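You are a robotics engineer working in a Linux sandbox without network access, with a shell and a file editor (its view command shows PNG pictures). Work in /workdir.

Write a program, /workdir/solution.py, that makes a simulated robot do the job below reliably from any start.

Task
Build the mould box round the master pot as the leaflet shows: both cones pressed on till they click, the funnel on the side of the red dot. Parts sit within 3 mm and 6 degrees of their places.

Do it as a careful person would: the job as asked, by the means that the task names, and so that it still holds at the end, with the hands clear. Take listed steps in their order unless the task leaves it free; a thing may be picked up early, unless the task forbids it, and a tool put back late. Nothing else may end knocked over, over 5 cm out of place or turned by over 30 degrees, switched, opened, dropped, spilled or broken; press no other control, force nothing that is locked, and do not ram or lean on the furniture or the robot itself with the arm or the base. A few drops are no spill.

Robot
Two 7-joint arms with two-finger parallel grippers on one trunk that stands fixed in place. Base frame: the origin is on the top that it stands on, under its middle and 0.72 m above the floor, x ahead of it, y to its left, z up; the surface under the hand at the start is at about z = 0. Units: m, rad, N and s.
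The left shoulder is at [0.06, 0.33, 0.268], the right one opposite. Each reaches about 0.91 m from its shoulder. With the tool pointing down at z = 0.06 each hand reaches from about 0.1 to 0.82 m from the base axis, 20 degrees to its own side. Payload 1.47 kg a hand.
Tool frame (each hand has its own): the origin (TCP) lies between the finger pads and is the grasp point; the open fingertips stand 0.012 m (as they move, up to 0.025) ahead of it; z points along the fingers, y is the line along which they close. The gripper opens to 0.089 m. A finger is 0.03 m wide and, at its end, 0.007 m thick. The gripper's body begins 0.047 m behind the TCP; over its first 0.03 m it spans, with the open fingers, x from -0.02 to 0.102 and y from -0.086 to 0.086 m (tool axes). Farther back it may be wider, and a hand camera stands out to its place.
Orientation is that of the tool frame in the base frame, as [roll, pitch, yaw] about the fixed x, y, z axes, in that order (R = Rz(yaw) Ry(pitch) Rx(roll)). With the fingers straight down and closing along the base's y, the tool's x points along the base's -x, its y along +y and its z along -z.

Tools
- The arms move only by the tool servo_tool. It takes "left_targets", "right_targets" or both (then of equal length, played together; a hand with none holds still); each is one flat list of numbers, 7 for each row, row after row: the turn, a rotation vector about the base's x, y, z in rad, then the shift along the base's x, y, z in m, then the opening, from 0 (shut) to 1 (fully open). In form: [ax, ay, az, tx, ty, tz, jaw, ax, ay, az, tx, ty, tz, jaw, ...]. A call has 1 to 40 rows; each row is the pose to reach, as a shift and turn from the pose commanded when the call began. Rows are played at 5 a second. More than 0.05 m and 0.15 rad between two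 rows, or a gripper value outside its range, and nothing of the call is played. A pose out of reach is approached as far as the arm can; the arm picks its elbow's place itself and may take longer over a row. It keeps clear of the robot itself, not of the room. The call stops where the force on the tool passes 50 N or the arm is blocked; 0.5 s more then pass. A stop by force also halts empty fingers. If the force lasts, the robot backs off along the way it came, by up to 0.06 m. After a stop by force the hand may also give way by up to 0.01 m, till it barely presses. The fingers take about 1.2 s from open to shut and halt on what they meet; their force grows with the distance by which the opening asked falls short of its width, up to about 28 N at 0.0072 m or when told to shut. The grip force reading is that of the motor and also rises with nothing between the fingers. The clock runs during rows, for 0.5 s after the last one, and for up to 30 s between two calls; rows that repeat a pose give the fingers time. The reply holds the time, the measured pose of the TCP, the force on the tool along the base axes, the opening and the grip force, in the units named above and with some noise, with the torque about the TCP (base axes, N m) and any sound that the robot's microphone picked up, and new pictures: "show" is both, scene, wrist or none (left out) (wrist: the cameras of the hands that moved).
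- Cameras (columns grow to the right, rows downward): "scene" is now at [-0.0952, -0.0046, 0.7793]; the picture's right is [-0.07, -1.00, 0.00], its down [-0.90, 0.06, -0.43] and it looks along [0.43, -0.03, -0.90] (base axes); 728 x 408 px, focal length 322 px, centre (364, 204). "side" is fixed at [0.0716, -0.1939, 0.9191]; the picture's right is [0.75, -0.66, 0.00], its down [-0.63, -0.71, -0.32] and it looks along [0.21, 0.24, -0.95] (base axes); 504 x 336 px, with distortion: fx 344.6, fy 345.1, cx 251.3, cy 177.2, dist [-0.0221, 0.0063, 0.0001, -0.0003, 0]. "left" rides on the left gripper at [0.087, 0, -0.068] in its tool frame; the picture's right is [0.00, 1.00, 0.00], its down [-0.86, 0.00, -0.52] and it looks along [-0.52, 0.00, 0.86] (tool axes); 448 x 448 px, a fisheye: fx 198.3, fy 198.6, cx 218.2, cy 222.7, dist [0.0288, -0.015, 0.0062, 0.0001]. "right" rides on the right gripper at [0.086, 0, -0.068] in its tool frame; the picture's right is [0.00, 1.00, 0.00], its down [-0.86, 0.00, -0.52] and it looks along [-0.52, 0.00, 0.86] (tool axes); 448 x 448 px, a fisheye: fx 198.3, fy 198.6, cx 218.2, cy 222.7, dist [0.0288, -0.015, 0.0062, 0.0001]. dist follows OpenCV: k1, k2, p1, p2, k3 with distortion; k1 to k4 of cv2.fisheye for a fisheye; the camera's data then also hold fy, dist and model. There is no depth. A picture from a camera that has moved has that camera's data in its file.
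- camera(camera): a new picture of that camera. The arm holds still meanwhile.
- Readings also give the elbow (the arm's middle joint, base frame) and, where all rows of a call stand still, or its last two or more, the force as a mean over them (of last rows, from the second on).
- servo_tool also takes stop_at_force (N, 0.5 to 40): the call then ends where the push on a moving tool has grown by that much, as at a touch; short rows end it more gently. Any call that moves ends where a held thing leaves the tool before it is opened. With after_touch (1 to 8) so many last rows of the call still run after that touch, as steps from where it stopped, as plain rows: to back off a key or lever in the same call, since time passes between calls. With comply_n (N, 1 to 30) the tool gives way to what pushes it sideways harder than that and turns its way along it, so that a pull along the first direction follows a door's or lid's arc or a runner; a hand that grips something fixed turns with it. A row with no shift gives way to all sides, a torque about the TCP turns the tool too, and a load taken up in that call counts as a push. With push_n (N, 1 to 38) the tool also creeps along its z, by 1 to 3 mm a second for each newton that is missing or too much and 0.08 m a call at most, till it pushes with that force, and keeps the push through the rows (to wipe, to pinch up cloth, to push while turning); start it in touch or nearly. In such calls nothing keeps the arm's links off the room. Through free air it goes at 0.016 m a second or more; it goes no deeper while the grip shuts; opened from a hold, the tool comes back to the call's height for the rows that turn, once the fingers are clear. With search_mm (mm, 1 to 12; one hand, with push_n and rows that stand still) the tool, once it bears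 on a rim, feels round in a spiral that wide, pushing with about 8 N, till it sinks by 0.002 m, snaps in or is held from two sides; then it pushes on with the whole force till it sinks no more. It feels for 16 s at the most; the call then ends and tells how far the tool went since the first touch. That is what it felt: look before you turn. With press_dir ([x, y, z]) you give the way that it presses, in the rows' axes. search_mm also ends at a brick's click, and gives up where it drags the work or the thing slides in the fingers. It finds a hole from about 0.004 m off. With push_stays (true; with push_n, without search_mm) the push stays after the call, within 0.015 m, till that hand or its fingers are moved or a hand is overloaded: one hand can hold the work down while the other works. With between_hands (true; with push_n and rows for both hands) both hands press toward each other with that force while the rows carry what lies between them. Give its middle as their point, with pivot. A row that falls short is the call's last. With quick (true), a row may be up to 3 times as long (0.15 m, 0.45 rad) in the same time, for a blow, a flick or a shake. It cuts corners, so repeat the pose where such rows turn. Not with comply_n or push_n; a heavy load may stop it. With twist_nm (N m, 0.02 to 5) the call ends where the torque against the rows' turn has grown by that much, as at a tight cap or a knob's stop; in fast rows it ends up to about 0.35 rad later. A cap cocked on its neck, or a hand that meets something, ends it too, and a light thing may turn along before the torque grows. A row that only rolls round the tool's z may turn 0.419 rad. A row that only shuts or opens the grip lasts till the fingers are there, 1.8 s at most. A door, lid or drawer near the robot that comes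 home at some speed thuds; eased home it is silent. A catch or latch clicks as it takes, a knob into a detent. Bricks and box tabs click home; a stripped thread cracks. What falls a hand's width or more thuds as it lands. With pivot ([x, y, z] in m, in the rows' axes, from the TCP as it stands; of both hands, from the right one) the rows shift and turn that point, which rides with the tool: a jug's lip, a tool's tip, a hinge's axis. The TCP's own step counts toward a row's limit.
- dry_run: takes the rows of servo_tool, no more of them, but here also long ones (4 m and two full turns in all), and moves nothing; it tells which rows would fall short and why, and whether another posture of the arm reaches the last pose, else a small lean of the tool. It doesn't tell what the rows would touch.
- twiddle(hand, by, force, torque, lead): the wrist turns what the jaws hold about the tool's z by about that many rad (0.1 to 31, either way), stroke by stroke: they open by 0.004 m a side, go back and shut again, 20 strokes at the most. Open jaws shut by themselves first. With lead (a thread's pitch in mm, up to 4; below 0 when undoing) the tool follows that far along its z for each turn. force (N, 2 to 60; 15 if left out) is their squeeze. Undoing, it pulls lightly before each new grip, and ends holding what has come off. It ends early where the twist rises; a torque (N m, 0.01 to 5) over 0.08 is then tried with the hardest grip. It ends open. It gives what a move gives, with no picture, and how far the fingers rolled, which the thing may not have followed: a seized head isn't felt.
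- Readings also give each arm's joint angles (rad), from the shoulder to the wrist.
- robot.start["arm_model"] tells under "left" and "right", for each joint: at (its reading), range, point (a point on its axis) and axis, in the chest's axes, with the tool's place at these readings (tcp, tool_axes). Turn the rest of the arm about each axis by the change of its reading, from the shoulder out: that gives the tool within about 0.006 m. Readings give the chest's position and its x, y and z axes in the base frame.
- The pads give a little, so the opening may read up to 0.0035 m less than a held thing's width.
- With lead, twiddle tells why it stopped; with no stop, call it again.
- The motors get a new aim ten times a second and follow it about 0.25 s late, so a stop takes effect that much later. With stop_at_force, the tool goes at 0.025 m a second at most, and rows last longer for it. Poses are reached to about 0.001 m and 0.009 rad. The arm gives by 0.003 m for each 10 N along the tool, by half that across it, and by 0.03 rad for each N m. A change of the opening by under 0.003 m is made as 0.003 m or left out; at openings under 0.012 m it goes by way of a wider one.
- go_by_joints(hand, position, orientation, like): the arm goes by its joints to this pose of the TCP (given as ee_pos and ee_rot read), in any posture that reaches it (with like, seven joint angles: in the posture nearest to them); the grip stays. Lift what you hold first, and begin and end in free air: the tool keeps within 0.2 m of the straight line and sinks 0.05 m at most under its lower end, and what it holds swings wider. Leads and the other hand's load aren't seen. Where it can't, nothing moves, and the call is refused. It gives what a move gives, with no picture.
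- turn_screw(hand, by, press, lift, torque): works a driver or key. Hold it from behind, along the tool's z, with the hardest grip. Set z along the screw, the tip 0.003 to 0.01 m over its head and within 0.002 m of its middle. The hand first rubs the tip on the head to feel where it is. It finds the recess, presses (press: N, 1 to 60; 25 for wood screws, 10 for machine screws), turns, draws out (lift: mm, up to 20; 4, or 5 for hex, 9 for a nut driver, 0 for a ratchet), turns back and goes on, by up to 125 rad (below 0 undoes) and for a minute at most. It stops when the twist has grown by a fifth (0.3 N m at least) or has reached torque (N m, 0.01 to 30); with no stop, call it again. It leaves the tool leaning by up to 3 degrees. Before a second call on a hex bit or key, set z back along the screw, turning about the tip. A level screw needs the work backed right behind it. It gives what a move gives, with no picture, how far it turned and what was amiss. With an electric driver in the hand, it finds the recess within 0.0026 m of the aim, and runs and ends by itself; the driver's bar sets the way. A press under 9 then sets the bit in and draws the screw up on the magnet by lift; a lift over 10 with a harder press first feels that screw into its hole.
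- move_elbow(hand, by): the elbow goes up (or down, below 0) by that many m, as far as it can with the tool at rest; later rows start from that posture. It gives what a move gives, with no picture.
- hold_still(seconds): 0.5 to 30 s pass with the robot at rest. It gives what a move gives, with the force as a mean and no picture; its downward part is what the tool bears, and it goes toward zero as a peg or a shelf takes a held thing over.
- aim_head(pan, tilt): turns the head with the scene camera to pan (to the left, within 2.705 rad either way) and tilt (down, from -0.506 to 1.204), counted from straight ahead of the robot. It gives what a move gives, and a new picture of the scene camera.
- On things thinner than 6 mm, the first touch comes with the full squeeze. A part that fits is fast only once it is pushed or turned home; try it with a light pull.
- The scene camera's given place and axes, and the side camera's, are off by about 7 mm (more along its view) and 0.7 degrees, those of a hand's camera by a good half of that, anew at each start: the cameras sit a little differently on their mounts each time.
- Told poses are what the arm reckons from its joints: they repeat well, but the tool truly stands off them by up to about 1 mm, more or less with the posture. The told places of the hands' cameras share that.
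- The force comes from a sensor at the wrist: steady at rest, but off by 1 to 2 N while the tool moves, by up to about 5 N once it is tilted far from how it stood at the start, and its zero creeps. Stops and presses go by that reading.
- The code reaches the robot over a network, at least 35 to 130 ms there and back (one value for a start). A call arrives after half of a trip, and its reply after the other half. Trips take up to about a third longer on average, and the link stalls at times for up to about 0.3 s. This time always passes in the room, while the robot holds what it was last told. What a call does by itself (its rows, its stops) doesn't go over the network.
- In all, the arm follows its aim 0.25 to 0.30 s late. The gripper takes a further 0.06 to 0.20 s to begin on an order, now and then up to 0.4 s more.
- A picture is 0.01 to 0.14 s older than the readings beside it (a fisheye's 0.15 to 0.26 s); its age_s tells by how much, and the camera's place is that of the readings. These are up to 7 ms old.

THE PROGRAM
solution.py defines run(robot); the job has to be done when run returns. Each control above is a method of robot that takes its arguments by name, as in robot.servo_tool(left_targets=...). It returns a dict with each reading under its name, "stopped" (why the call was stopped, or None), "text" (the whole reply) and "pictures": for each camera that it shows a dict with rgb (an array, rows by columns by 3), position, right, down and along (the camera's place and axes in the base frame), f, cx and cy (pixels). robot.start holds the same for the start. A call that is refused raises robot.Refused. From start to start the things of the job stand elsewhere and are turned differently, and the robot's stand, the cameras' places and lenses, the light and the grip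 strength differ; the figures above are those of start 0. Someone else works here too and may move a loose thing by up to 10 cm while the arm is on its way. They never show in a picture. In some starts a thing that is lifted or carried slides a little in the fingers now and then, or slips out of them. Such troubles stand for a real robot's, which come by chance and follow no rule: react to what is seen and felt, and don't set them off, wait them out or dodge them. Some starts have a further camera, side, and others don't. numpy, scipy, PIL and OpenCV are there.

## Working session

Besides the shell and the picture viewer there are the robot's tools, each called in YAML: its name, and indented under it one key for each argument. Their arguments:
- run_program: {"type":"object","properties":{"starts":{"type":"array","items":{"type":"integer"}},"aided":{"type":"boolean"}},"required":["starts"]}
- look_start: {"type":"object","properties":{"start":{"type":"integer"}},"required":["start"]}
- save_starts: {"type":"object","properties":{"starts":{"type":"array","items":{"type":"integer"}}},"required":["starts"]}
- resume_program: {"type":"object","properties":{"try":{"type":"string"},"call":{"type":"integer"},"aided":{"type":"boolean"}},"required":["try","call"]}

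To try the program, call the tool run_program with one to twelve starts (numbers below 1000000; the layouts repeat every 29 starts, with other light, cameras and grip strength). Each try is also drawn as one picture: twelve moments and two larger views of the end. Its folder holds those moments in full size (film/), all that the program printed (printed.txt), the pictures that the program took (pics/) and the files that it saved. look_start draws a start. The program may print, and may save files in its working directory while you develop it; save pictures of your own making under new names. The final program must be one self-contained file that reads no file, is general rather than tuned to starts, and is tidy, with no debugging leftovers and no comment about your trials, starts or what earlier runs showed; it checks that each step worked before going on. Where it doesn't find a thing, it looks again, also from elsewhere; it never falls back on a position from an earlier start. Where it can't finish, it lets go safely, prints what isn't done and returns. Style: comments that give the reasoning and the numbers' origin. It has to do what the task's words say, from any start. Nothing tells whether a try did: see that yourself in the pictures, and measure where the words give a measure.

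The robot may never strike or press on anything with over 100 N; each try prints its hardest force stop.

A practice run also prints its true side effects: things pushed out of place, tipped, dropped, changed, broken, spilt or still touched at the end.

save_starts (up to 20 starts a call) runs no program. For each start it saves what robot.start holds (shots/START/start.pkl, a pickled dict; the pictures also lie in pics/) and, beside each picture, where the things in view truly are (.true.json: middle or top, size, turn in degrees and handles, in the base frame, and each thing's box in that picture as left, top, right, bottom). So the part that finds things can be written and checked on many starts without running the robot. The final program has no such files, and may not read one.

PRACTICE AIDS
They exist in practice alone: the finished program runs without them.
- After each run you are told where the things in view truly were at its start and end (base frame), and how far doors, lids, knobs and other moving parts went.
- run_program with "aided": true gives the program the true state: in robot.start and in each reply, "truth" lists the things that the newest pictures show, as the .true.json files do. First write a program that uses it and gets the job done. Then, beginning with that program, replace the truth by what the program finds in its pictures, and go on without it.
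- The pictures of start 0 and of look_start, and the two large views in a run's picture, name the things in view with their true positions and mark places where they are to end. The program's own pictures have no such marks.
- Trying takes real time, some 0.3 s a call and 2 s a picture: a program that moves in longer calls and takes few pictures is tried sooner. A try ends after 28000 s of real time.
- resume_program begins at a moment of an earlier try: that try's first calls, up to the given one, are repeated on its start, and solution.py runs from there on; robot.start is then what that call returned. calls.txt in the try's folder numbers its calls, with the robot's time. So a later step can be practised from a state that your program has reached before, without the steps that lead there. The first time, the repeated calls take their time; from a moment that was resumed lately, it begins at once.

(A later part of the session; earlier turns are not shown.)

```bash
cd /workdir && cat src/e_job.py
```

```text
# --------------------------------------------------------------------------- the job

GROOVE_FLOOR = 4 * MM
BRIDGE_SEAT = 72 * MM       # groove floor + the short walls' notches (76) - the bridge's feet (8)

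# A step of the leaflet: the part, its poses in the plate's frame (any one will do), and the
# height above them at which it would first touch if it missed its seat.
Step = namedtuple("Step", "name shape seats entry")


def either_way(pose):
    return [pose, pose @ spot(yaw=np.pi)]


STEPS = [Step("the first cone", CONE, all_round(PEGS[0]), 8 * MM),
         Step("the second cone", CONE, all_round(PEGS[1]), 8 * MM),
         Step("the pot", POT, all_round(spot(z=PLATE_TOP)), 11 * MM),
         Step("the first long wall", LONG_WALL, either_way(spot(0, 44 * MM, GROOVE_FLOOR)), 12 * MM),
         Step("the second long wall", LONG_WALL, either_way(spot(0, -44 * MM, GROOVE_FLOOR)), 12 * MM),
         Step("the first short wall", SHORT_WALL, either_way(spot(53 * MM, 0, GROOVE_FLOOR, np.pi / 2)), 84 * MM),
         Step("the second short wall", SHORT_WALL, either_way(spot(-53 * MM, 0, GROOVE_FLOOR, np.pi / 2)), 84 * MM),
         Step("the bridge", BRIDGE, [spot(z=BRIDGE_SEAT)], 16 * MM),
         Step("the weight pin", PIN, all_round(spot(z=PLATE_TOP + POT.high[2])), 32 * MM),
         Step("the funnel", FUNNEL, all_round(spot(36 * MM, 0, BRIDGE_SEAT + 12 * MM)), 12 * MM)]
PLATE_DOUBT = [0.001] * 3 + [0.003, 0.003, 0.006]       # how far off the arm may place it
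MOVES_A_STEP = 12       # looking again, moving aside and trying anew all count

# Where a part that has caught on an edge is tried next: two rings round the aim.
PECKS = [np.zeros(3), *(level(k * 120 * DEG + turn) * 1.2 * MM for turn in (0, 60 * DEG) for k in range(3)),
         *(level(k * 144 * DEG) * 2.6 * MM for k in range(5))]


class Misfit(Trouble):
    """The load is not held as it should be, or does not enter its seat."""


def is_at(shape, pose, seat):
    """Within the task's 3 mm and 6 degrees, less a margin for the measurement.

    A wall is judged at its foot: alone in its groove it can lean by 3 degrees, till the
    walls across it hold it upright.
    """
    point = np.eye(4) if shape in WALLS else frame(shape.middle)
    shift, turn = apart(pose @ point, seat @ point)
    return shift < 2.5 * MM and (norm(pose[:3, 2] - seat[:3, 2]) if shape.spun else turn) < 4.5 * DEG


class Builder(Hands):
    """The steps of the leaflet."""

    def overviews(self):
        """Pictures of the whole table: from the head as it is, from the head aimed anew, from the hands."""
        yield View(self.link.picture("scene"))
        for pan in (0.0, 0.4):
            yield View(self.link.call("aim_head", pan=pan, tilt=1.1)["pictures"]["scene"])
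        for arm in self.arms:
            self.go_to_best([arm], [tool_pose((0.26, 0.1 * arm.side, 0.34), 0)], 0, FULL_OPENING)
            yield arm.look()

    def prepare(self):
        """Map the table and calibrate the hands' cameras."""
        bench = self.bench
        for arm in self.arms:
            # Nothing is known yet, so the hand first comes up and in toward its shoulder.
            drawn_in = arm.shoulder + 0.35 * level(arm.polar(arm.pose)[1]) + UP * 0.09
            risen = raised(arm.pose, drawn_in[2] - arm.pose[2, 3])
            arm.follow(line(arm.pose, risen) + line(risen, shifted(risen, drawn_in - risen[:3, 3])))
            arm.go_plainly(arm.park)
        for overview in self.overviews():
            plate = find_plate(overview)
            rack = None if plate is None else find_rack(overview, plate)
            if rack is not None:
                bench.plate, bench.rack, bench.leaflet = plate, rack, find_leaflet(overview, plate)
                if bench.leaflet is not None:
                    break
        if bench.rack is None:
            raise Trouble("the plate and the rack of walls were not found")
        trace("scene", show(bench.plate), show(bench.rack), show(bench.leaflet))  #DBG
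        bench.loose = [Loose(shape, bench.rack @ slot, SURE) for shape, slot in RACK_SLOTS]
        views, plates = zip(*(self.calibrate(arm) for arm in self.arms))
        views, plate = sum(views, []), between(*plates, 0.5)
        # The overview is off by up to 2 cm; the plate, now measured, tells by how much.
        shift = frame(plate[:3, 3] - bench.plate[:3, 3])
        overview.pose, bench.plate, bench.rack = shift @ overview.pose, plate, shift @ bench.rack
        if bench.leaflet is not None:
            bench.leaflet = shift @ bench.leaflet
        self.measure_rack(views)
        for view in (overview, *views):
            bench.survey(view)
        trace_view(self, view)  #DBG

    def calibrate(self, arm):
        """Find the camera's true mount from three sides of the plate; returns the views and the plate."""
        for height in (0.19, 0.22):
            views = self.look_round([arm], self.bench.plate[:3, 3], height)
            guess = next((plate for plate in map(find_plate, views) if plate is not None), self.bench.plate)
            fit = Fit(views, lambda x: [(PLATE, guess @ spot(x[0], x[1], 0, x[2]))],
                      [0.02, 0.02, 0.1, 0.005, 0.005, 0.008, 0.008, 0.008, 0.008], [14, 10, 6, 4, 3, 2, 2],
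                      [(BOSS, guess)], lambda x: HAND_CAMERA @ frame(x[3:6], x[6:]))
            trace(f"calibrated {arm.name} {len(views)}", show(fit.pose), np.round(fit.x * 1000, 1), f"{fit.merit:.2f}")  #DBG
            if len(views) > 1 and fit.merit > GOOD_FIT:
                arm.mount = fit.lens(fit.x)
                return views, fit.pose
        raise Trouble(f"the {arm.name} hand's camera does not make out the plate")

    def measure_rack(self, views):
        bench = self.bench

        def rack(x):
            return bench.rack @ spot(x[0], x[1], 0, x[2])

        fit = Fit(views, lambda x: [(shape, rack(x) @ slot) for shape, slot in RACK_SLOTS],
                  [0.01, 0.01, 0.05], [10, 7, 4, 3, 2], [(RACK, bench.rack)])
        bench.rack = rack(fit.x)
        bench.loose = [Loose(shape, bench.rack @ slot, SURE) for shape, slot in RACK_SLOTS]
        trace("rack", show(bench.rack), f"{fit.merit:.2f}")  #DBG

    def measure_load(self, arm, view):
        """The fit of the held part.  One picture can't tell a slide down from a shift sideways
        well, so a slide is only believed where it is too large for an error of the grasp."""
        shape, tool = arm.load.shape, arm.pose
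        guess, axes = tool @ arm.load.held, tool[:3, :3]
        middle = carry(guess, shape.middle)

        def layout(x):
            return [(shape, shifted(turned(guess, axes @ x[3:6], middle), axes @ x[:3] - UP * x[6]))]

        # A wall is seen edge on, which hardly shows a turn between the pads: none is assumed.
        depth, pitch = (0.0002, 0.01) if shape.spun else (0.0015, 0.002 if shape in WALLS else 0.03)
        fit = Fit([view], layout, [0.0005, 0.001, depth / 4, 0.004, pitch, 0.01, 0.008], [14, 9, 6, 4, 3])
        if 3 * MM < fit.x[6] < 25 * MM and fit.merit > POOR_FIT:
            trace_fit("SLID", fit)  #DBG
            arm.load = arm.load._replace(held=inverse(tool) @ fit.pose)
            return fit
        return Fit([view], layout, [0.003, 0.001, depth, 0.004, pitch, 0.01, 1e-6], [8, 6, 4, 3])

    def sight(self, arm, goal):
        """One picture of the load and the box: the tool pose that puts the load at a goal."""
        bench, view = self.bench, arm.look()
        load = self.measure_load(arm, view)
        trace_fit("held", load)  #DBG
        if load.merit < (POOR_FIT if arm.load.shape.spun else FAIR_FIT):
            raise Misfit("it has shifted in the fingers")
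        # The long walls may lean till a short one braces them; till then they only count as cover.
        parts = bench.on_plate()
        braced = any(shape is SHORT_WALL for shape, _ in parts)
        box = [(PLATE, np.eye(4)), *(part for part in parts if braced and not part[0].spun)]
        others = [(shape, bench.plate @ seat) for shape, seat in parts if shape.spun or not braced]
        plate = Fit([view], lambda x: [(part, bench.plate @ frame(x[:3], x[3:]) @ seat) for part, seat in box],
                    PLATE_DOUBT, [4, 3, 2], [*others, (arm.load.shape, load.pose)])
        trace_fit("plate", plate)  #DBG
        return plate.pose @ inverse(bench.plate) @ goal @ inverse(load.pose) @ arm.pose

    def insert(self, arm, goals, entry, pecks=PECKS):
        """Let the load down into a seat, trying round about where it catches; returns the seat."""
        goal = self.bring(arm, goals, entry + 16 * MM)
        arm.feel(raised(self.sight(arm, goal), entry + 4 * MM), 3, 5 * MM)
        for peck in pecks:
            tool = self.sight(arm, goal)
            aim = shifted(tool, peck)
            arm.settle(raised(aim, entry + 3 * MM))
            # A wall's groove is tight and may need a firm push; the pads hold about 20 N.
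            for force in (3, 10):
                arm.feel(raised(aim, -6 * MM), force)
                height = arm.pose[2, 3] - tool[2, 3]
                trace(f"DEPTH {NAMES[arm.load.shape]} {force} N {np.round((arm.pose - tool)[:3, 3] * 1000, 1)}")  #DBG
                if height < 4 * MM:
                    return goal
            arm.move(raised(arm.pose, max(entry - height, 0) + 4 * MM), 0.01)
            if height > entry + 5 * MM:
                raise Misfit("it hangs lower than it seems to")
        raise Misfit("it would not go in")

    def regrip(self, arm, planned):
        """Stand a wall on the table and loosen the fingers: it settles level, at a known height."""
        arm.feel(backed(arm.pose, 0.03), 15, 5 * MM)
        shape, _, width = arm.load
        goal = self.bring(arm, self.free_spot(shape, np.eye(4)), 0.03)
        arm.feel(raised(goal @ inverse(planned), -2 * MM), 8)
        trace("regrip", np.round((arm.pose - goal @ inverse(planned))[:3, 3] * 1000, 1))  #DBG
        thing, arm.load = Loose(shape, arm.pose @ planned), None
        self.bench.loose.append(thing)
        arm.grip(width + 4 * MM)
        thing.pose[2, 3] = 0
        tool = thing.pose @ inverse(planned)
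        self.close_on(arm, thing, Grasp(0, tool, width, width + SPARE), raised(tool, MM))
        arm.move(backed(arm.pose, 0.03), 0.015)

    def build_in(self, arm, goals, entry):
        """Insert the load.  A wall that won't go in soon has most likely turned in the fingers."""
        planned = arm.load.held
        for _ in range(2 * (arm.load.shape in WALLS)):
            try:
                return self.insert(arm, goals, entry, PECKS[:4])
            except Misfit:
                trace("TROUBLE misfit", __import__("sys").exc_info()[1])  #DBG
                self.regrip(arm, planned)
        return self.insert(arm, goals, entry)

    def press_home(self, arm):
        """A cone clicks at 9 to 20 N; the arm gives by 0.3 mm for each of them."""
        for force in (15, 20, 28):
            if not self.link.clicked:
                arm.play(line(arm.pose, raised(arm.pose, -force * 0.5 * MM), 2 * MM), stop_at_force=force)
                trace("press", force, self.link.clicked, arm.reading("force"))  #DBG
        if not self.link.clicked:
            raise Trouble("it did not click")

    def leave_in(self, arm, seat):
        """Let go of the load in its seat, and see that it has stayed there; returns it."""
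        thing, view = self.let_go(arm, seat), arm.look()
        leans = (0, 3, -3) if thing.shape in WALLS else (0,)
        fit = max((fit_free([view], thing.shape, seat @ frame(turn=(lean * DEG, 0, 0)), 0.001, 0.01, [4, 3, 2],
                            self.bench.things(without=thing)) for lean in leans), key=lambda fit: fit.merit)
        trace_fit("seated", fit)  #DBG
        if fit.merit < FAIR_FIT:
            raise Trouble("it is not seen in its place")
        if apart(fit.pose, seat)[1] > 1:        # the bridge is the wrong way round
            thing.pose = seat @ spot(yaw=np.pi)
        thing.grade = SURE
        return thing

    def fetch(self, thing, goals):
        """The arm that holds a thing ready for a goal, or None if it had to be put elsewhere first."""
        shape, lean = thing.shape, lean_of(thing.pose) / DEG
        if shape is CONE and lies(thing.pose):
            # The gripper can't get level so near the plate.  Set down on the boss and leaning
            # by about 20 degrees, the cone rights itself.
            top = self.bench.plate @ spot(z=BOSS_TOP)
            goals = [top @ resting(CONE, lean, heading) for heading in HEADINGS for lean in (16, 20, 24)]
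            arm = self.take(thing, goals)
            if arm:
                return self.put_down(arm, goals)
        else:
            arm = self.take(thing, goals)
            if arm:
                return arm
        usual = shape is CONE or shape not in WALLS and min(abs(lean - rest) for rest in RESTS[shape]) < 25
        giver = None if usual else self.take(thing, [], anyhow=True)
        if giver:
            taker = self.hand_over(giver, goals)
            # Which end of the bridge has the funnel's hole only shows well from above.
            return self.put_down(taker, self.free_spot(shape, np.eye(4))) if shape is BRIDGE else taker
        if not self.move_aside(thing):
            thing.grade = GLIMPSED
            self.clear_round(thing)
        return None

    def clear_round(self, thing):
        """Move away the nearest of the kit's parts that may keep the fingers from a thing."""
        def gap(other):
            return norm(other.centre - thing.centre) - other.shape.radius - thing.shape.radius

        others = [other for other in self.bench.loose
                  if other is not thing and other.shape not in (HOLDER, *WALLS) and gap(other) < 0.06]
        if not others or not self.move_aside(self.examine(min(others, key=gap), [])):
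            raise Trouble("no way to take it was found")

    def advance(self, number):
        """Do the next thing that a step needs, as things are now."""
        bench, step = self.bench, STEPS[number]
        goals = [bench.plate @ seat for seat in step.seats]

        def is_home():
            return (any(is_at(step.shape, thing.pose, goal) for goal in goals)
                    and (step.shape is not CONE or self.link.clicked))

        self.handled = None
        thing = self.examine(self.locate(step.shape), goals[:2])
        arm = None if is_home() else self.fetch(thing, goals)
        if arm:
            seat = self.build_in(arm, goals, step.entry)
            if step.shape is CONE:
                self.press_home(arm)
            thing = self.leave_in(arm, seat)
        if thing in bench.loose and thing.grade == SURE and is_home():
            bench.loose.remove(thing)
            bench.built[number] = step.shape, step.seats[0]
            self.link.clicked = False

    def recover(self):
        """Empty the hands, lift them clear, and look at what has happened."""
        bench = self.bench
        if self.handled:
            bench.tumbled.add(self.handled)
        for arm in sorted(self.arms, key=lambda arm: bool(arm.load)):
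            load, arm.load = arm.load, None
            if load and arm.opening > 3 * MM:
                arm.load = load._replace(width=arm.opening)
                self.set_aside(arm)
            elif load:
                below = arm.pose[:3, 3] * (1, 1, 0)
                bench.loose.append(Loose(load.shape, shifted(resting(load.shape, RESTS[load.shape][0], 0), below)))
                arm.feel(backed(arm.pose, max(0.02, 0.16 - arm.pose[2, 3])), 8, 5 * MM)
                self.look(arm)
            elif not arm.is_near(arm.park):
                arm.feel(backed(arm.pose, np.clip(0.14 - arm.pose[2, 3], 0, HOVER)), 8, 5 * MM)
                self.look(arm)

    def set_aside(self, arm):
        """Put the load away: a wall into the rack, anything else on the table."""
        shape, held, _ = arm.load
        arm.feel(backed(arm.pose, 0.04), 15, 5 * MM)
        slots = [pose for slot in self.bench.free_slots(shape) for pose in either_way(slot)]
        if slots:
            with contextlib.suppress(Trouble):
                self.leave_in(arm, self.insert(arm, slots, 12 * MM))
        if arm.load:
            self.put_down(arm, self.free_spot(shape, arm.pose @ held))

    def complete(self, number):
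        """Work at a step till its part is seen in its seat."""
        step, problem = STEPS[number], "its part did not stay in its seat"
        trace("=====", step.name)  #DBG
        self.failed, self.mirages = [], []
        for _ in range(MOVES_A_STEP):
            try:
                if any(arm.load for arm in self.arms):
                    self.recover()
                self.advance(number)
            except MISHAPS as trouble:
                problem = trouble
                trace("TROUBLE", trouble if isinstance(trouble, Trouble) else __import__("traceback").format_exc())  #DBG
                with contextlib.suppress(*MISHAPS):
                    self.recover()
            if number in self.bench.built:
                self.bench.tumbled.discard(step.shape)
                checkpoint(self, f"built{number + 1}")  #DBG
                return
        raise Trouble(f"{step.name}: {problem}")

    def review(self):
        """See the finished box from three sides, and strike off any part that has left its seat."""
        bench = self.bench
        views = self.look_round(self.arms, bench.plate[:3, 3], 0.23)
        things = [(PLATE, np.eye(4)), *bench.built.values()]
        plate = Fit(views, lambda x: [(part, bench.plate @ frame(x[:3], x[3:]) @ seat) for part, seat in things],
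                    PLATE_DOUBT, [4, 3, 2]).pose
        for number, (shape, seat) in list(bench.built.items()):
            if views and shape not in (CONE, POT):      # these are boxed in, and hardly seen
                others = [(other, plate @ place) for other, place in things if place is not seat]
                fit = fit_free(views, shape, plate @ seat, 0.0005, 0.005, [4, 3, 2], others)
                trace_fit("final", fit)  #DBG
                if fit.merit < POOR_FIT or not is_at(shape, fit.pose, plate @ seat):
                    del bench.built[number]

    def withdraw(self):
        """Leave the hands empty and out of the way, whatever has happened."""
        for arm in sorted(self.arms, key=lambda arm: bool(arm.load)):
            with contextlib.suppress(*MISHAPS):
                if arm.load:
                    self.recover()
            with contextlib.suppress(*MISHAPS):
                if arm.load:        # at worst it is set down on whatever lies below
                    arm.feel(raised(arm.pose, -arm.pose[2, 3]), 2, 5 * MM)
                    self.let_go(arm, arm.pose @ arm.load.held)
            with contextlib.suppress(*MISHAPS):
                self.park(arm)


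def run(robot):
    builder = Builder(robot)
    try:
        builder.prepare()
        checkpoint(builder, "prepared")  #DBG
        for number in range(len(STEPS)):
            builder.complete(number)
        builder.review()
    except MISHAPS as trouble:
        print(f"Stopped at {trouble}.")
    finally:
        builder.withdraw()
    missing = [step.name for number, step in enumerate(STEPS) if number not in builder.bench.built]
    print(f"Not in place: {', '.join(missing)}." if missing else "The mould box is built.")
```

```bash
cd /workdir && cat src/d_hands.py
```

```text
# --------------------------------------------------------------------------- ways to take a part

# Where the pads pinch a part: the point (x, z) between them, the part's axis along which they
# close, and the width there (mm).  First those with which it can be built in, then those that
# only serve to move it aside or to hand it over.
PINCHES = {CONE: ([(0, 10, "y", 15)], []),
           POT: ([(0, 24, "y", 51)], []),
           PIN: ([(0, 50, "y", 20)], [(0, 18, "y", 6.6), (0, 30, "z", 60)]),
           FUNNEL: ([(0, 36, "y", 40)], []),
           BRIDGE: ([(x, 16, "y", 34) for x in (0, 15, -15, 30, -30)],
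                    [(x, 16, "y", 34) for x in (45, -45, 56, -56)] + [(x, 16, "z", 16) for x in (20, -20)]),
           LONG_WALL: ([(x, 70, "y", 6) for x in (0, 15, -15, 28, -28, 40, -40, 54, -54)],
                       [(0, 14, "y", 6), (58, 20, "y", 6), (-58, 20, "y", 6), (20, 42, "z", 84), (-20, 42, "z", 84)]),
           SHORT_WALL: ([(x, 64, "y", 6) for x in (0, 12, -12, 26, -26)],
                        [(0, 14, "y", 6), (49, 63, "y", 6), (-49, 63, "y", 6), (28, 42, "z", 84), (-28, 42, "z", 84)])}
# That point's place on the pads (along their x and back from the tip, mm) and the tilts of the
# tool (degrees, the best first), for a part that stands, or lies and is to be stood up.
STANDING = {CONE: (0, 4, [0, 15]), LONG_WALL: (0, 12, [0, 20, -15, 40, -30, 60]), SHORT_WALL: (0, 10, [0, 20, -15, 40])}
LYING = {CONE: (-10, 6, [-5, 0, 5]), PIN: (-7, 8, [-13, -7, 0, 7]), FUNNEL: (0, 9, [-10, 0, -20, 10]),
         POT: (0, 12, [-20, -10, -28])}
HEADINGS = np.arange(0, 360, 15) * DEG
SPARE = 16 * MM         # the open fingers leave this much more than a part's width
HOVER = 0.06            # from here a hand looks at the part before it goes down to it

Grasp = namedtuple("Grasp", "cost tool width opening")


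def lies(pose):
    return abs(pose[2, 2]) < 0.7


def closing_lines(shape, pose, axis, anyhow):
    """The directions along which the fingers may close; a steep one would put a finger underneath."""
    if shape is CONE and anyhow:        # it is about as long as it is thick
        return map(level, HEADINGS)
    if shape.spun and axis == "y":
        lines = [pose[:3, :3] @ level(angle) for angle in HEADINGS]
    else:
        lines = [sign * pose[:3, "xyz".index(axis)] for sign in (1, -1)]
    return [line for line in lines if abs(line[2]) < (0.85 if not shape.spun else 0.3 if anyhow else 0.2)]


def grasps(shape, pose, floor, anyhow=False):
    """Ways to take a part as it rests; `anyhow` adds those with which it can't be built in."""
    best_pad, from_tip, tilts = (LYING if lies(pose) else STANDING).get(shape, (0, 9, [0, 20, -15, 40, -25, 55]))
    pinches, pads = PINCHES[shape][0], [best_pad]
    if anyhow:
        pinches, best_pad, tilts = pinches + PINCHES[shape][1], 0, [0, 25, -15, 45, -25, 60]
        pads = [0, 4, -4, 8, -8, 12, -12] if shape is CONE else [0, 6, -6, 11, -11]
    for x, z, axis, width in pinches:
        point, width = carry(pose, np.array([x, 0, z]) * MM), width * MM
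        for across in closing_lines(shape, pose, axis, anyhow):
            if shape is CONE and anyhow:
                width = np.ptp(carry(pose, shape.ridges[:, 0]) @ across)
            down = unit(across * across[2] - UP)
            square = frame(point, Rotation.from_matrix(np.array([np.cross(across, down), across, down]).T).as_rotvec())
            for (rank, tilt), pad in itertools.product(enumerate(tilts), pads):
                tool = square @ frame(turn=(0, tilt * DEG, 0)) @ frame((-pad * MM, 0, from_tip * MM - tip_ahead(width)))
                cost = 0.5 * rank + abs(x) / 25 + abs(pad - best_pad) / 20 + 4 * abs(across[2])
                for spare, extra in ((SPARE, 0), (SPARE / 2, 1.5)):
                    opening = min(width + spare, FULL_OPENING)
                    tips = min(lowest_points(tool, gripper_boxes(gap)[:2]).min() for gap in (width, opening))
                    lift = max(0, floor + 1.5 * MM - tips) / -down[2]
                    if lift < (from_tip - 3 * shape.spun) * MM:     # the pads must pass a round part's middle
                        yield Grasp(cost + extra, backed(tool, lift), width, opening)


def takeovers(shape, giver, width):
    """The grasps, in a part's frame, that keep clear of a gripper that holds it."""
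    for grasp in sorted(grasps(shape, np.eye(4), -1), key=lambda grasp: grasp.cost):
        if grasp.opening > grasp.width + 0.9 * SPARE and all(
                gap_between((raised(grasp.tool, back), grasp.opening), (giver, width + 6 * MM)) > 3.5 * MM
                for back in (0, 0.015, 0.03, 0.05)):
            yield grasp


def all_round(pose):
    """A round part's pose at each heading."""
    return [turned(pose, UP * heading, pose[:3, 3]) for heading in HEADINGS]


# --------------------------------------------------------------------------- getting about

class Mover:
    """Both arms, and how they get about among the things of the bench."""

    def __init__(self, robot):
        self.link = Link(robot)
        self.arms = [Arm(self.link, name) for name in ("left", "right")]
        self.bench = Bench()

    def other(self, arm):
        return self.arms[arm is self.arms[0]]

    def is_clear(self, tool, opening, load, things):
        bodies = [(tool, gripper_boxes(opening))] + ([(tool @ load.held, load.shape.box)] if load else [])
        return all(self.bench.gaps(*body, things).min() >= 0.012 for body in bodies)

    def leg(self, arm, start, end, opening, load, things):
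        """A clear way between two poses, as low as may be: up, round the shoulder, down; or None."""
        lowest = max(start[2, 3], end[2, 3])
        for height in np.arange(lowest, max(lowest, 0.36) + 0.01, 0.025):
            first, last = (raised(pose, height - pose[2, 3]) for pose in (start, end))
            arc = arm.swing(first, last)
            if all(self.is_clear(pose, opening, load, things) for pose in arc):
                # The corners are repeated, as the arm lags and would cut them.
                return [*line(start, first), first, *arc, last, *line(last, end)]
        return None

    def routes(self, arm, start, end, opening, load, things):
        """Clear ways to a pose, the easiest first.

        A wrist that leans while it swings can pass through its straight posture and flip, so
        it may stay upright on the way.  Cramped places are best reached low, from out in front.
        """
        low, high = sorted((start, end), key=lambda pose: pose[2, 3])
        choices = [[]]
        for height in [high[2, 3] + 0.02, 0.2] if load and high[2, 3] < 0.16 else [0.2]:
            front = np.array([0.32, 0.1 * arm.side, height])
            choices += [[shifted(low, front - low[:3, 3])], [tool_pose(front, -0.7 * arm.side)]]
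        steep = [upright(pose) for pose in (start, end) if pose[2, 2] > -0.9]
        if steep:
            choices += [steep, steep[:1], steep[1:]][:2 * len(steep) - 1]

        def cost(corners):
            arc = [pose for pair in zip(corners, corners[1:]) for pose in arm.swing(*pair)]
            height = max(corner[2, 3] for corner in corners) if load else 0     # a load may fall
            return max(map(arm.strain, arc[::2])) + 0.03 * len(arc) + 15 * height

        for corners in sorted(([start, *vias, end] for vias in choices), key=cost):
            legs = [self.leg(arm, *pair, opening, load, things) for pair in zip(corners, corners[1:])]
            if all(legs) and all(self.is_clear(via, opening, load, things) for via in corners[1:-1]):
                if load and load.width: trace(f"   route vias {len(corners) - 2} rows {sum(map(len, legs))} top {max(pose[2, 3] for pose in sum(legs, [])):.3f}")  #DBG
                yield sum(legs, [])

    def way_to(self, arm, end, opening, things, *then):
        """A clear path to a pose from which the arm could also follow some further paths, or None."""
        return next((path for path in self.routes(arm, arm.pose, end, opening, arm.load, things)
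                     if arm.reaches(path, *then)), None)

    def park(self, arm):
        if arm.is_near(arm.park):
            return
        if not arm.is_near(arm.ready):
            path = self.way_to(arm, arm.ready, arm.opening, self.bench.things())
            if path:
                arm.follow(path)
            else:
                arm.feel(raised(arm.pose, max(0, 0.33 - arm.pose[2, 3])), 10, 5 * MM)
                if arm.pose[2, 3] < 0.2:
                    raise Trouble(f"the {arm.name} arm has no clear way out")
        trace("park", arm.name, arm.reading("joint angles"))  #DBG
        arm.go_plainly(arm.park)

    def call_up(self, arm):
        """Have an arm ready for work, in a plain posture."""
        if not arm.load and arm.is_wound_up():
            trace("unwind", arm.name, arm.reading("joint angles"))  #DBG
            self.park(arm)
        if arm.is_near(arm.park):
            arm.go_plainly(arm.ready)

    def make_way(self, arm):
        """One arm works at a time."""
        self.park(self.other(arm))
        self.call_up(arm)

    def effort(self, arm, tool):
        """The cost of a pose to an arm: its strain, and a little for the way there."""
        here, there = arm.polar(arm.pose), arm.polar(tool)
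        return arm.strain(tool) + 0.2 * abs(here[3] - there[3]) + 1.5 * apart(arm.pose, tool)[0]

    def go_to_best(self, arms, tools, hover, opening, costs=0):
        """Go to above the best of some tool poses; returns the arm and that pose's index."""
        things = self.bench.things()
        costs = np.add(costs, [self.bench.crowding(tool, opening, things) for tool in tools])
        options = [(self.effort(arm, tool) + costs[k], k, arm) for arm in arms for k, tool in enumerate(tools)]
        for cost, k, arm in sorted(options, key=lambda option: option[0])[:24]:
            if cost < np.inf:
                self.make_way(arm)
                above = raised(tools[k], hover)
                path = self.way_to(arm, above, opening, things, line(above, tools[k]))
                if path:
                    arm.jaw = arm.jaw if arm.load else opening / FULL_OPENING
                    arm.follow(path)
                    return arm, k
        raise Trouble("no clear pose is in reach")

    def go_to_see(self, arms, point, height, ahead, headings):
        """Bring a camera to a height over a point and so far ahead of it; returns the arm.

        Where that is cramped, it may be higher, farther back, or tilted to look straight down.
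        """
        tools, costs = [], []
        for heading, more, back, tilt in itertools.product(headings, (0, 0.04, 0.08), (0, 0.05), (0, 30)):
            tool = tool_pose(point + UP * (height + more) + level(heading) * (ahead - back), heading, tilt * DEG)
            tools.append(tool @ frame(-HAND_CAMERA[:3, 3]))
            costs.append(more * 50 + back * 40 + tilt / 20)
        return self.go_to_best(arms, tools, 0, FULL_OPENING, costs)[0]

    def go_over(self, point, height):
        return self.go_to_see(self.arms, point, height, 0.02, HEADINGS[::2])

    def look(self, arm):
        view = arm.look()
        self.bench.survey(view)
        trace_view(self, view)  #DBG
        return view

    def look_round(self, arms, point, height):
        """Pictures of a point from three sides, or as many as can be reached."""
        views, bearing = [], azimuth(point - arms[0].shoulder)
        for roll, rise in ((1.7, 0), (0, 0.05), (-1.7, 0)):
            with contextlib.suppress(Trouble):
                headings = bearing + roll + np.array([0, 0.3, -0.3])
                views.append(self.go_to_see(arms, point, height + rise, 0.066, headings).look())
        return views


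# --------------------------------------------------------------------------- finding parts

class Finder(Mover):
    """Finds a part and makes sure how it lies."""

    def __init__(self, robot):
        super().__init__(robot)
        self.mirages = []       # places where a close look showed no such part

    def searches(self, shape):
        """Look farther each time: with the scene camera, then with the hands all over the table."""
        yield
        self.bench.tumbled.add(shape)
        for arm in self.arms:
            self.park(arm)
        self.bench.survey(View(self.link.picture("scene")))
        yield
        middle = self.bench.plate[:3, 3]
        for point in [middle, *(np.array([x, middle[1] + y, 0]) for x, side in ((0.17, 1), (0.42, -1))
                                for y in np.array([-0.33, -0.11, 0.11, 0.33]) * side)]:
            with contextlib.suppress(Trouble):
                self.look(self.go_over(point, 0.23))
            yield
        self.mirages = []

    def locate(self, shape):
        """The part of a kind to take next: one that has fallen, else a well known one near the plate."""
        bench = self.bench

        def rank(thing):
            later = thing.grade == SURE if shape in bench.tumbled else thing.grade == GLIMPSED
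            return later, norm(thing.centre - bench.plate[:3, 3])

        def is_mirage(thing):
            return thing.grade < SURE and any(norm(thing.centre - place) < 0.02 for place in self.mirages)

        for _ in self.searches(shape):
            things = [thing for thing in bench.of(shape) if not is_mirage(thing)]
            if things:
                return min(things, key=rank)
        raise Trouble("it was not found")

    def examine(self, thing, seats):
        """Make sure of a thing by a look from above, and if that leaves doubt, from all sides."""
        bench, shape = self.bench, thing.shape
        height = 0.19 if shape in WALLS else 0.13
        for more in (0, 0.03):
            if thing.grade == SURE:
                return thing
            arm = self.go_over(thing.centre, height + more)
            view, centre = self.look(arm), thing.centre
            # The look has renewed the map; a fallen part is not to be mixed up with its twin.
            near = [other for other in bench.of(shape) if other.grade < SURE
                    or shape not in bench.tumbled and norm(other.centre - view.eye) < 0.22]
            if not near:
                raise Trouble("it is no longer where it was")
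            thing = min(near, key=lambda other: norm(other.centre - centre))
            if shape in bench.tumbled and unit(view.eye - thing.centre)[2] > 0.9:
                break
        if thing.grade < SURE:
            sides = self.look_round([arm, self.other(arm)], thing.centre, height + 0.02)
            self.make_out(thing, [view, *sides], seats)
            trace_view(self, view)  #DBG
        return thing

    def make_out(self, thing, views, seats):
        """Find how a thing lies, be it in any way at all, from several pictures."""
        bench, shape, seen = self.bench, thing.shape, {}
        for view in views:
            line_of_sight = unit(thing.centre - view.eye)
            near = [blob for blob in bench.blobs(view, shape)
                    if norm(np.cross(blob - view.eye, line_of_sight)).min() < 0.6 * shape.radius + 0.015]
            if near:
                seen[view] = np.vstack(near)
        likely = [*seats, *bench.free_slots(shape), *([thing.pose] if thing.grade == FITTED else [])]
        likely = [pose for pose in likely if norm(carry(pose, colour_centre(shape)) - thing.centre) < 0.08]
        if len(seen) > 1:
            fit = identify_tumbled(list(seen), list(seen.values()), shape, likely, bench.round_about(shape))
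            trace_fit("tumbled", fit)  #DBG
            thing.pose, thing.grade = (fit.pose, SURE) if fit.merit > POOR_FIT else (thing.pose, GLIMPSED)
        elif thing.grade == FITTED:     # in a cramped place, the view from above has to do
            thing.grade = SURE
        if thing.grade < SURE:
            self.mirages.append(thing.centre)
            bench.loose.remove(thing)
            raise Trouble("it could not be made out")
        bench.loose = [other for other in bench.loose if other.shape is not shape or other.grade > GLIMPSED
                       or norm(other.centre - thing.centre) > shape.radius]
        bench.tumbled.discard(shape)


# --------------------------------------------------------------------------- taking and carrying

MEETING = np.array([0.33, 0, 0.24])     # where the hands meet: clear of trunk, box and leaflet


class Hands(Finder):
    """Takes parts, carries them, and puts them down."""

    def __init__(self, robot):
        super().__init__(robot)
        self.failed = []        # the tool poses of grasps that came to nothing
        self.handled = None     # the shape that the fingers have been at in this attempt

    def room_for(self, grasp, thing):
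        """The crowding of a grasp, with the fingers open and shut."""
        bench = self.bench
        cost = bench.crowding(grasp.tool, grasp.opening, bench.things())
        if cost < np.inf and bench.crowding(grasp.tool, grasp.width, bench.things(without=thing)) == np.inf:
            return np.inf
        return cost + 2 * sum((apart(grasp.tool, tool) < (0.006, 0.2)).all() for tool in self.failed)

    def options(self, thing, goals, anyhow):
        """(cost, arm, grasp, the tool's pose at a goal), the best first.  Without goals, a hand-over follows."""
        bench, others = self.bench, self.bench.things(without=thing)
        picks = [(grasp.cost + room + self.effort(arm, grasp.tool), arm, grasp)
                 for grasp in grasps(thing.shape, thing.pose, bench.floor_under(thing.centre), anyhow)
                 for room in [self.room_for(grasp, thing)] if room < np.inf for arm in self.arms]
        picks.sort(key=lambda pick: pick[0])
        trace(f"   {len(picks)} picks")  #DBG
        if not goals:
            return ((cost, arm, grasp, None) for cost, arm, grasp in picks[:200]
                    if any(takeovers(thing.shape, inverse(thing.pose) @ grasp.tool, grasp.width)))
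        options, rooms = [], {}
        for (cost, arm, grasp), goal in itertools.product(picks[:80], goals):
            place = goal @ inverse(thing.pose) @ grasp.tool
            key = arm, np.round(place, 3).tobytes()
            if key not in rooms:        # from below, the camera would not see the seat
                rooms[key] = np.inf if place[2, 0] < -0.5 else bench.crowding(place, grasp.width + SPARE, others)
                rooms[key] += arm.strain(place) if rooms[key] < np.inf else 0
            if rooms[key] < np.inf:
                options.append((cost + rooms[key] + 0.1 * apart(grasp.tool, place)[1], arm, grasp, place))
        return sorted(options, key=lambda option: option[0])

    def plan(self, thing, goals, anyhow):
        """The best way to take a thing: the arm, the grasp, and the path to above it; or None.

        The robot is asked about the whole errand, as the way to one pose decides the posture
        in which the arm goes on to the next.
        """
        things, others = self.bench.things(), self.bench.things(without=thing)
        refused = []
        for cost, arm, grasp, place in self.options(thing, goals, anyhow):
            if any(other is arm and (apart(pose, tool) < (0.015, 0.25)).all()
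                   for other, pose in refused for tool in (grasp.tool, place) if tool is not None):
                continue
            self.make_way(arm)
            above = backed(grasp.tool, HOVER)
            dip = line(above, grasp.tool), line(grasp.tool, raised(above, 0.04))
            free = all(self.bench.crowding(backed(grasp.tool, back), grasp.opening, things) < np.inf
                       for back in (0.01, 0.025, HOVER))
            path = free and self.way_to(arm, above, grasp.opening, things, *dip)
            if path and (place is None or any(
                    arm.reaches(path, *dip, onward, line(onward[-1], place))
                    for onward in self.routes(arm, dip[1][-1], raised(place, HOVER), grasp.width,
                                              Load(thing.shape, inverse(grasp.tool) @ thing.pose, 0), others))):
                trace(f"plan {arm.name} cost {cost:.1f} pick {show(grasp.tool)} open {grasp.opening * 1000:.0f} place {show(place)} refused {len(refused)}")  #DBG
                return arm, grasp, path
            refused.append((arm, place if path else grasp.tool))
            if len(refused) > 60:
                break
        trace(f"no plan: refused {len(refused)}")  #DBG
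        return None

    def take(self, thing, goals, anyhow=False):
        """Pick a thing up in a way that suits one of the goal poses; returns the arm, or None if there is none."""
        plan = self.plan(thing, goals, anyhow)
        if not plan:
            return None
        arm, grasp, path = plan
        arm.jaw = grasp.opening / FULL_OPENING
        arm.follow(path)
        tool = self.refine(arm, thing) @ grasp.tool
        self.failed.append(tool)
        thing.grade, self.handled = GLIMPSED, thing.shape       # a grasp that fails may move it
        arm.move(backed(tool, HOVER))
        self.close_on(arm, thing, grasp._replace(tool=tool), backed(tool, 3 * MM))
        self.failed.pop()
        arm.move(backed(arm.pose, 0.04), 0.015)
        return arm

    def refine(self, arm, thing):
        """Measure a thing from just above its grasp; returns the correction of its pose."""
        view, shape, before = arm.look(), thing.shape, thing.pose
        if shape in WALLS:      # in the rack it may lean a little
            freedom = dict(shift=(0.003, 0.003, 0.001 if lies(before) else 0.0003), turn=(0.02, 0.003, 0.02),
                           axes=before[:3, :3])
        else:
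            freedom = dict(shift=(0.003, 0.003, 0), turn=(0, 0, 0.01))
        fit = fit_free([view], shape, before, reaches=[7, 4, 3, 2 if shape in WALLS else 3],
                       others=self.bench.things(without=thing), **freedom)
        trace_fit("found", fit)  #DBG
        if fit.merit < FAIR_FIT or fit.count < 12:
            thing.grade = GLIMPSED
        thing.pose = fit.pose
        self.bench.survey(view)
        if thing.grade < SURE or thing not in self.bench.loose or apart(fit.pose, before)[1] > 1:
            raise Trouble("it is not as it was")
        return fit.pose @ inverse(before)

    def close_on(self, arm, thing, grasp, near):
        """Feel the way to a grasp, by way of a pose near it, and shut the fingers on the thing."""
        if arm.feel(near, 4, 5 * MM):
            raise Trouble("the fingers touched something on the way to it")
        arm.settle(near)
        arm.feel(grasp.tool, 3)
        arm.grip(0)
        trace(f"gripped {arm.opening * 1000:.1f} of {grasp.width * 1000:.0f}; off {np.round((arm.pose - grasp.tool)[:3, 3] * 1000, 1)} F {arm.reading('force')}")  #DBG
        # The pads give by up to 3.5 mm, and a cone that is taken askew turns straight.
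        least = (15 * MM if thing.shape is CONE else grasp.width) - 4.5 * MM
        if not least < arm.opening < grasp.width + 2.5 * MM:
            arm.grip(grasp.opening)
            raise Trouble("the fingers did not close on it")
        held = inverse(arm.pose) @ thing.pose
        held[1, 3] -= carry(inverse(arm.pose), grasp.tool[:3, 3])[1]      # the fingers centre what they take
        arm.load = Load(thing.shape, held, arm.opening)
        self.bench.loose = [other for other in self.bench.loose if other is not thing]

    def bring(self, arm, goals, hover):
        """Carry the load to above the best of its goal poses, which is returned."""
        tools = [goal @ inverse(arm.load.held) for goal in goals]
        return goals[self.go_to_best([arm], tools, hover, min(arm.opening + SPARE, FULL_OPENING))[1]]

    def let_go(self, arm, pose):
        """Leave the load at a pose and rise from it; returns it as a loose thing."""
        thing, arm.load = Loose(arm.load.shape, pose), None
        self.bench.loose.append(thing)
        arm.grip(arm.opening + SPARE)
        arm.move(backed(arm.pose, 0.025), 0.01)
        arm.move(raised(arm.pose, HOVER - 0.025))
        return thing

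    def put_down(self, arm, goals):
        """Set the load down gently at one of some poses."""
        goal = self.bring(arm, goals, 0.02)
        touched = arm.feel(raised(goal @ inverse(arm.load.held), -2 * MM), 2, 2 * MM)
        trace("put down", touched, np.round((arm.pose @ arm.load.held - goal)[:3, 3] * 1000, 1))  #DBG
        self.let_go(arm, goal)
        self.look(arm)

    def free_spot(self, shape, pose, without=None):
        """A part's pose, at each heading, where the table has the most room and both arms reach well."""
        bench, centre = self.bench, carry(pose, colour_centre(shape))
        points = np.vstack([carry(place, other.skin[::3]) for other, place in bench.things(without)])
        spots = grid_on((0, bench.plate[1, 3], 0), level(0), level(np.pi / 2), ((0.16, 0.5), (-0.38, 0.1)), 0.02)
        spots = spots[norm(spots - centre) > 0.03]
        room = np.minimum(cKDTree(points[:, :2]).query(spots[:, :2])[0], shape.radius + 0.06)
        target = spots[(room - 0.1 * norm(spots - (0.33, 0, 0))).argmax()]
        pose = shifted(pose, target - (*centre[:2], carry(pose, shape.ridges[:, 0])[:, 2].min()))
        return [turned(pose, UP * heading, target) for heading in HEADINGS]

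    def move_aside(self, thing):
        """Put a thing that can't be taken properly where, and turned so, that it can."""
        poses = self.free_spot(thing.shape, thing.pose, thing)
        others = self.bench.things(without=thing)
        costs = [min((grasp.cost + self.bench.crowding(grasp.tool, grasp.opening, others)
                      + min(arm.strain(grasp.tool) for arm in self.arms)
                      for grasp in grasps(thing.shape, pose, 0) if grasp.tool[:3, 0] @ pose[:3, 2] > -0.7),
                     default=0) for pose in poses]
        goals = [pose for pose, cost in zip(poses, costs) if cost <= min(costs) + 1]
        arm = self.take(thing, goals, anyhow=True)
        if arm:
            self.put_down(arm, goals)
        return bool(arm)

    def meetings(self, giver, goals):
        """(the giver's pose, the part's pose, the taker's grasp in the part's frame), the best first."""
        taker, (shape, held, width), things = self.other(giver), giver.load, self.bench.things()
        takes = []
        for grasp in itertools.islice(takeovers(shape, inverse(held), width), 12):
            takes.append((grasp.cost + min(taker.strain(goal @ grasp.tool)
                                           + self.bench.crowding(goal @ grasp.tool, grasp.opening, things)
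                                           for goal in goals), grasp))
        options = []
        for heading, tilt, roll in itertools.product(HEADINGS, (0, 45, 90), (0, 45, -45, 90, -90)):
            giving = tool_pose(MEETING, heading, tilt * DEG) @ frame(turn=(roll * DEG, 0, 0))
            strain = giver.strain(giving)
            if strain > 2 or giving[1, 2] * giver.side > 0.1 or not self.is_clear(giving, width, giver.load, things):
                continue
            for cost, grasp in takes:       # each hand comes from its own side, and not from below
                taking = giving @ held @ grasp.tool
                if taking[1, 2] * taker.side < 0.1 and taking[2, 2] < 0.2:
                    cost += strain + taker.strain(taking) + giving[2, 2] + taking[2, 2]
                    options.append((cost, giving, giving @ held, grasp))
        return [option[1:] for option in sorted(options, key=lambda option: option[0]) if option[0] < np.inf]

    def hand_over(self, giver, goals):
        """Pass the load to the other hand, which takes it the right way up; returns that arm."""
        taker, shape, things = self.other(giver), giver.load.shape, self.bench.things()
        for giving, pose, grasp in self.meetings(giver, goals)[:24]:
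            path = self.way_to(giver, giving, giver.opening, things)
            if not path:
                continue
            giver.follow(path)
            self.call_up(taker)
            before = pose @ raised(grasp.tool, 0.08)
            path = self.way_to(taker, before, grasp.opening, [*things, (shape, pose)], line(before, pose @ grasp.tool))
            if path:
                break
        else:
            raise Trouble("the hands can't meet")
        trace("meeting", show(giving), show(pose @ grasp.tool))  #DBG
        taker.jaw = grasp.opening / FULL_OPENING
        taker.follow(path)
        fit = fit_free([giver.look(), taker.look()], shape, pose, 0.003, 0.05, [10, 6, 4, 3])
        trace_fit("handed", fit)  #DBG
        pose = fit.pose if fit.merit > FAIR_FIT and apart(fit.pose, pose)[1] < 1 else pose
        taker.move(pose @ raised(grasp.tool, 0.05))
        self.close_on(taker, Loose(shape, pose), grasp._replace(tool=pose @ grasp.tool),
                      pose @ raised(grasp.tool, 3 * MM))
        giver.load = None
        giver.grip(giver.opening + SPARE)
        giver.move(giver.pose @ spot(z=-0.05), 0.01)
        giver.move(giver.pose @ spot(z=-0.05))
        return taker
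```

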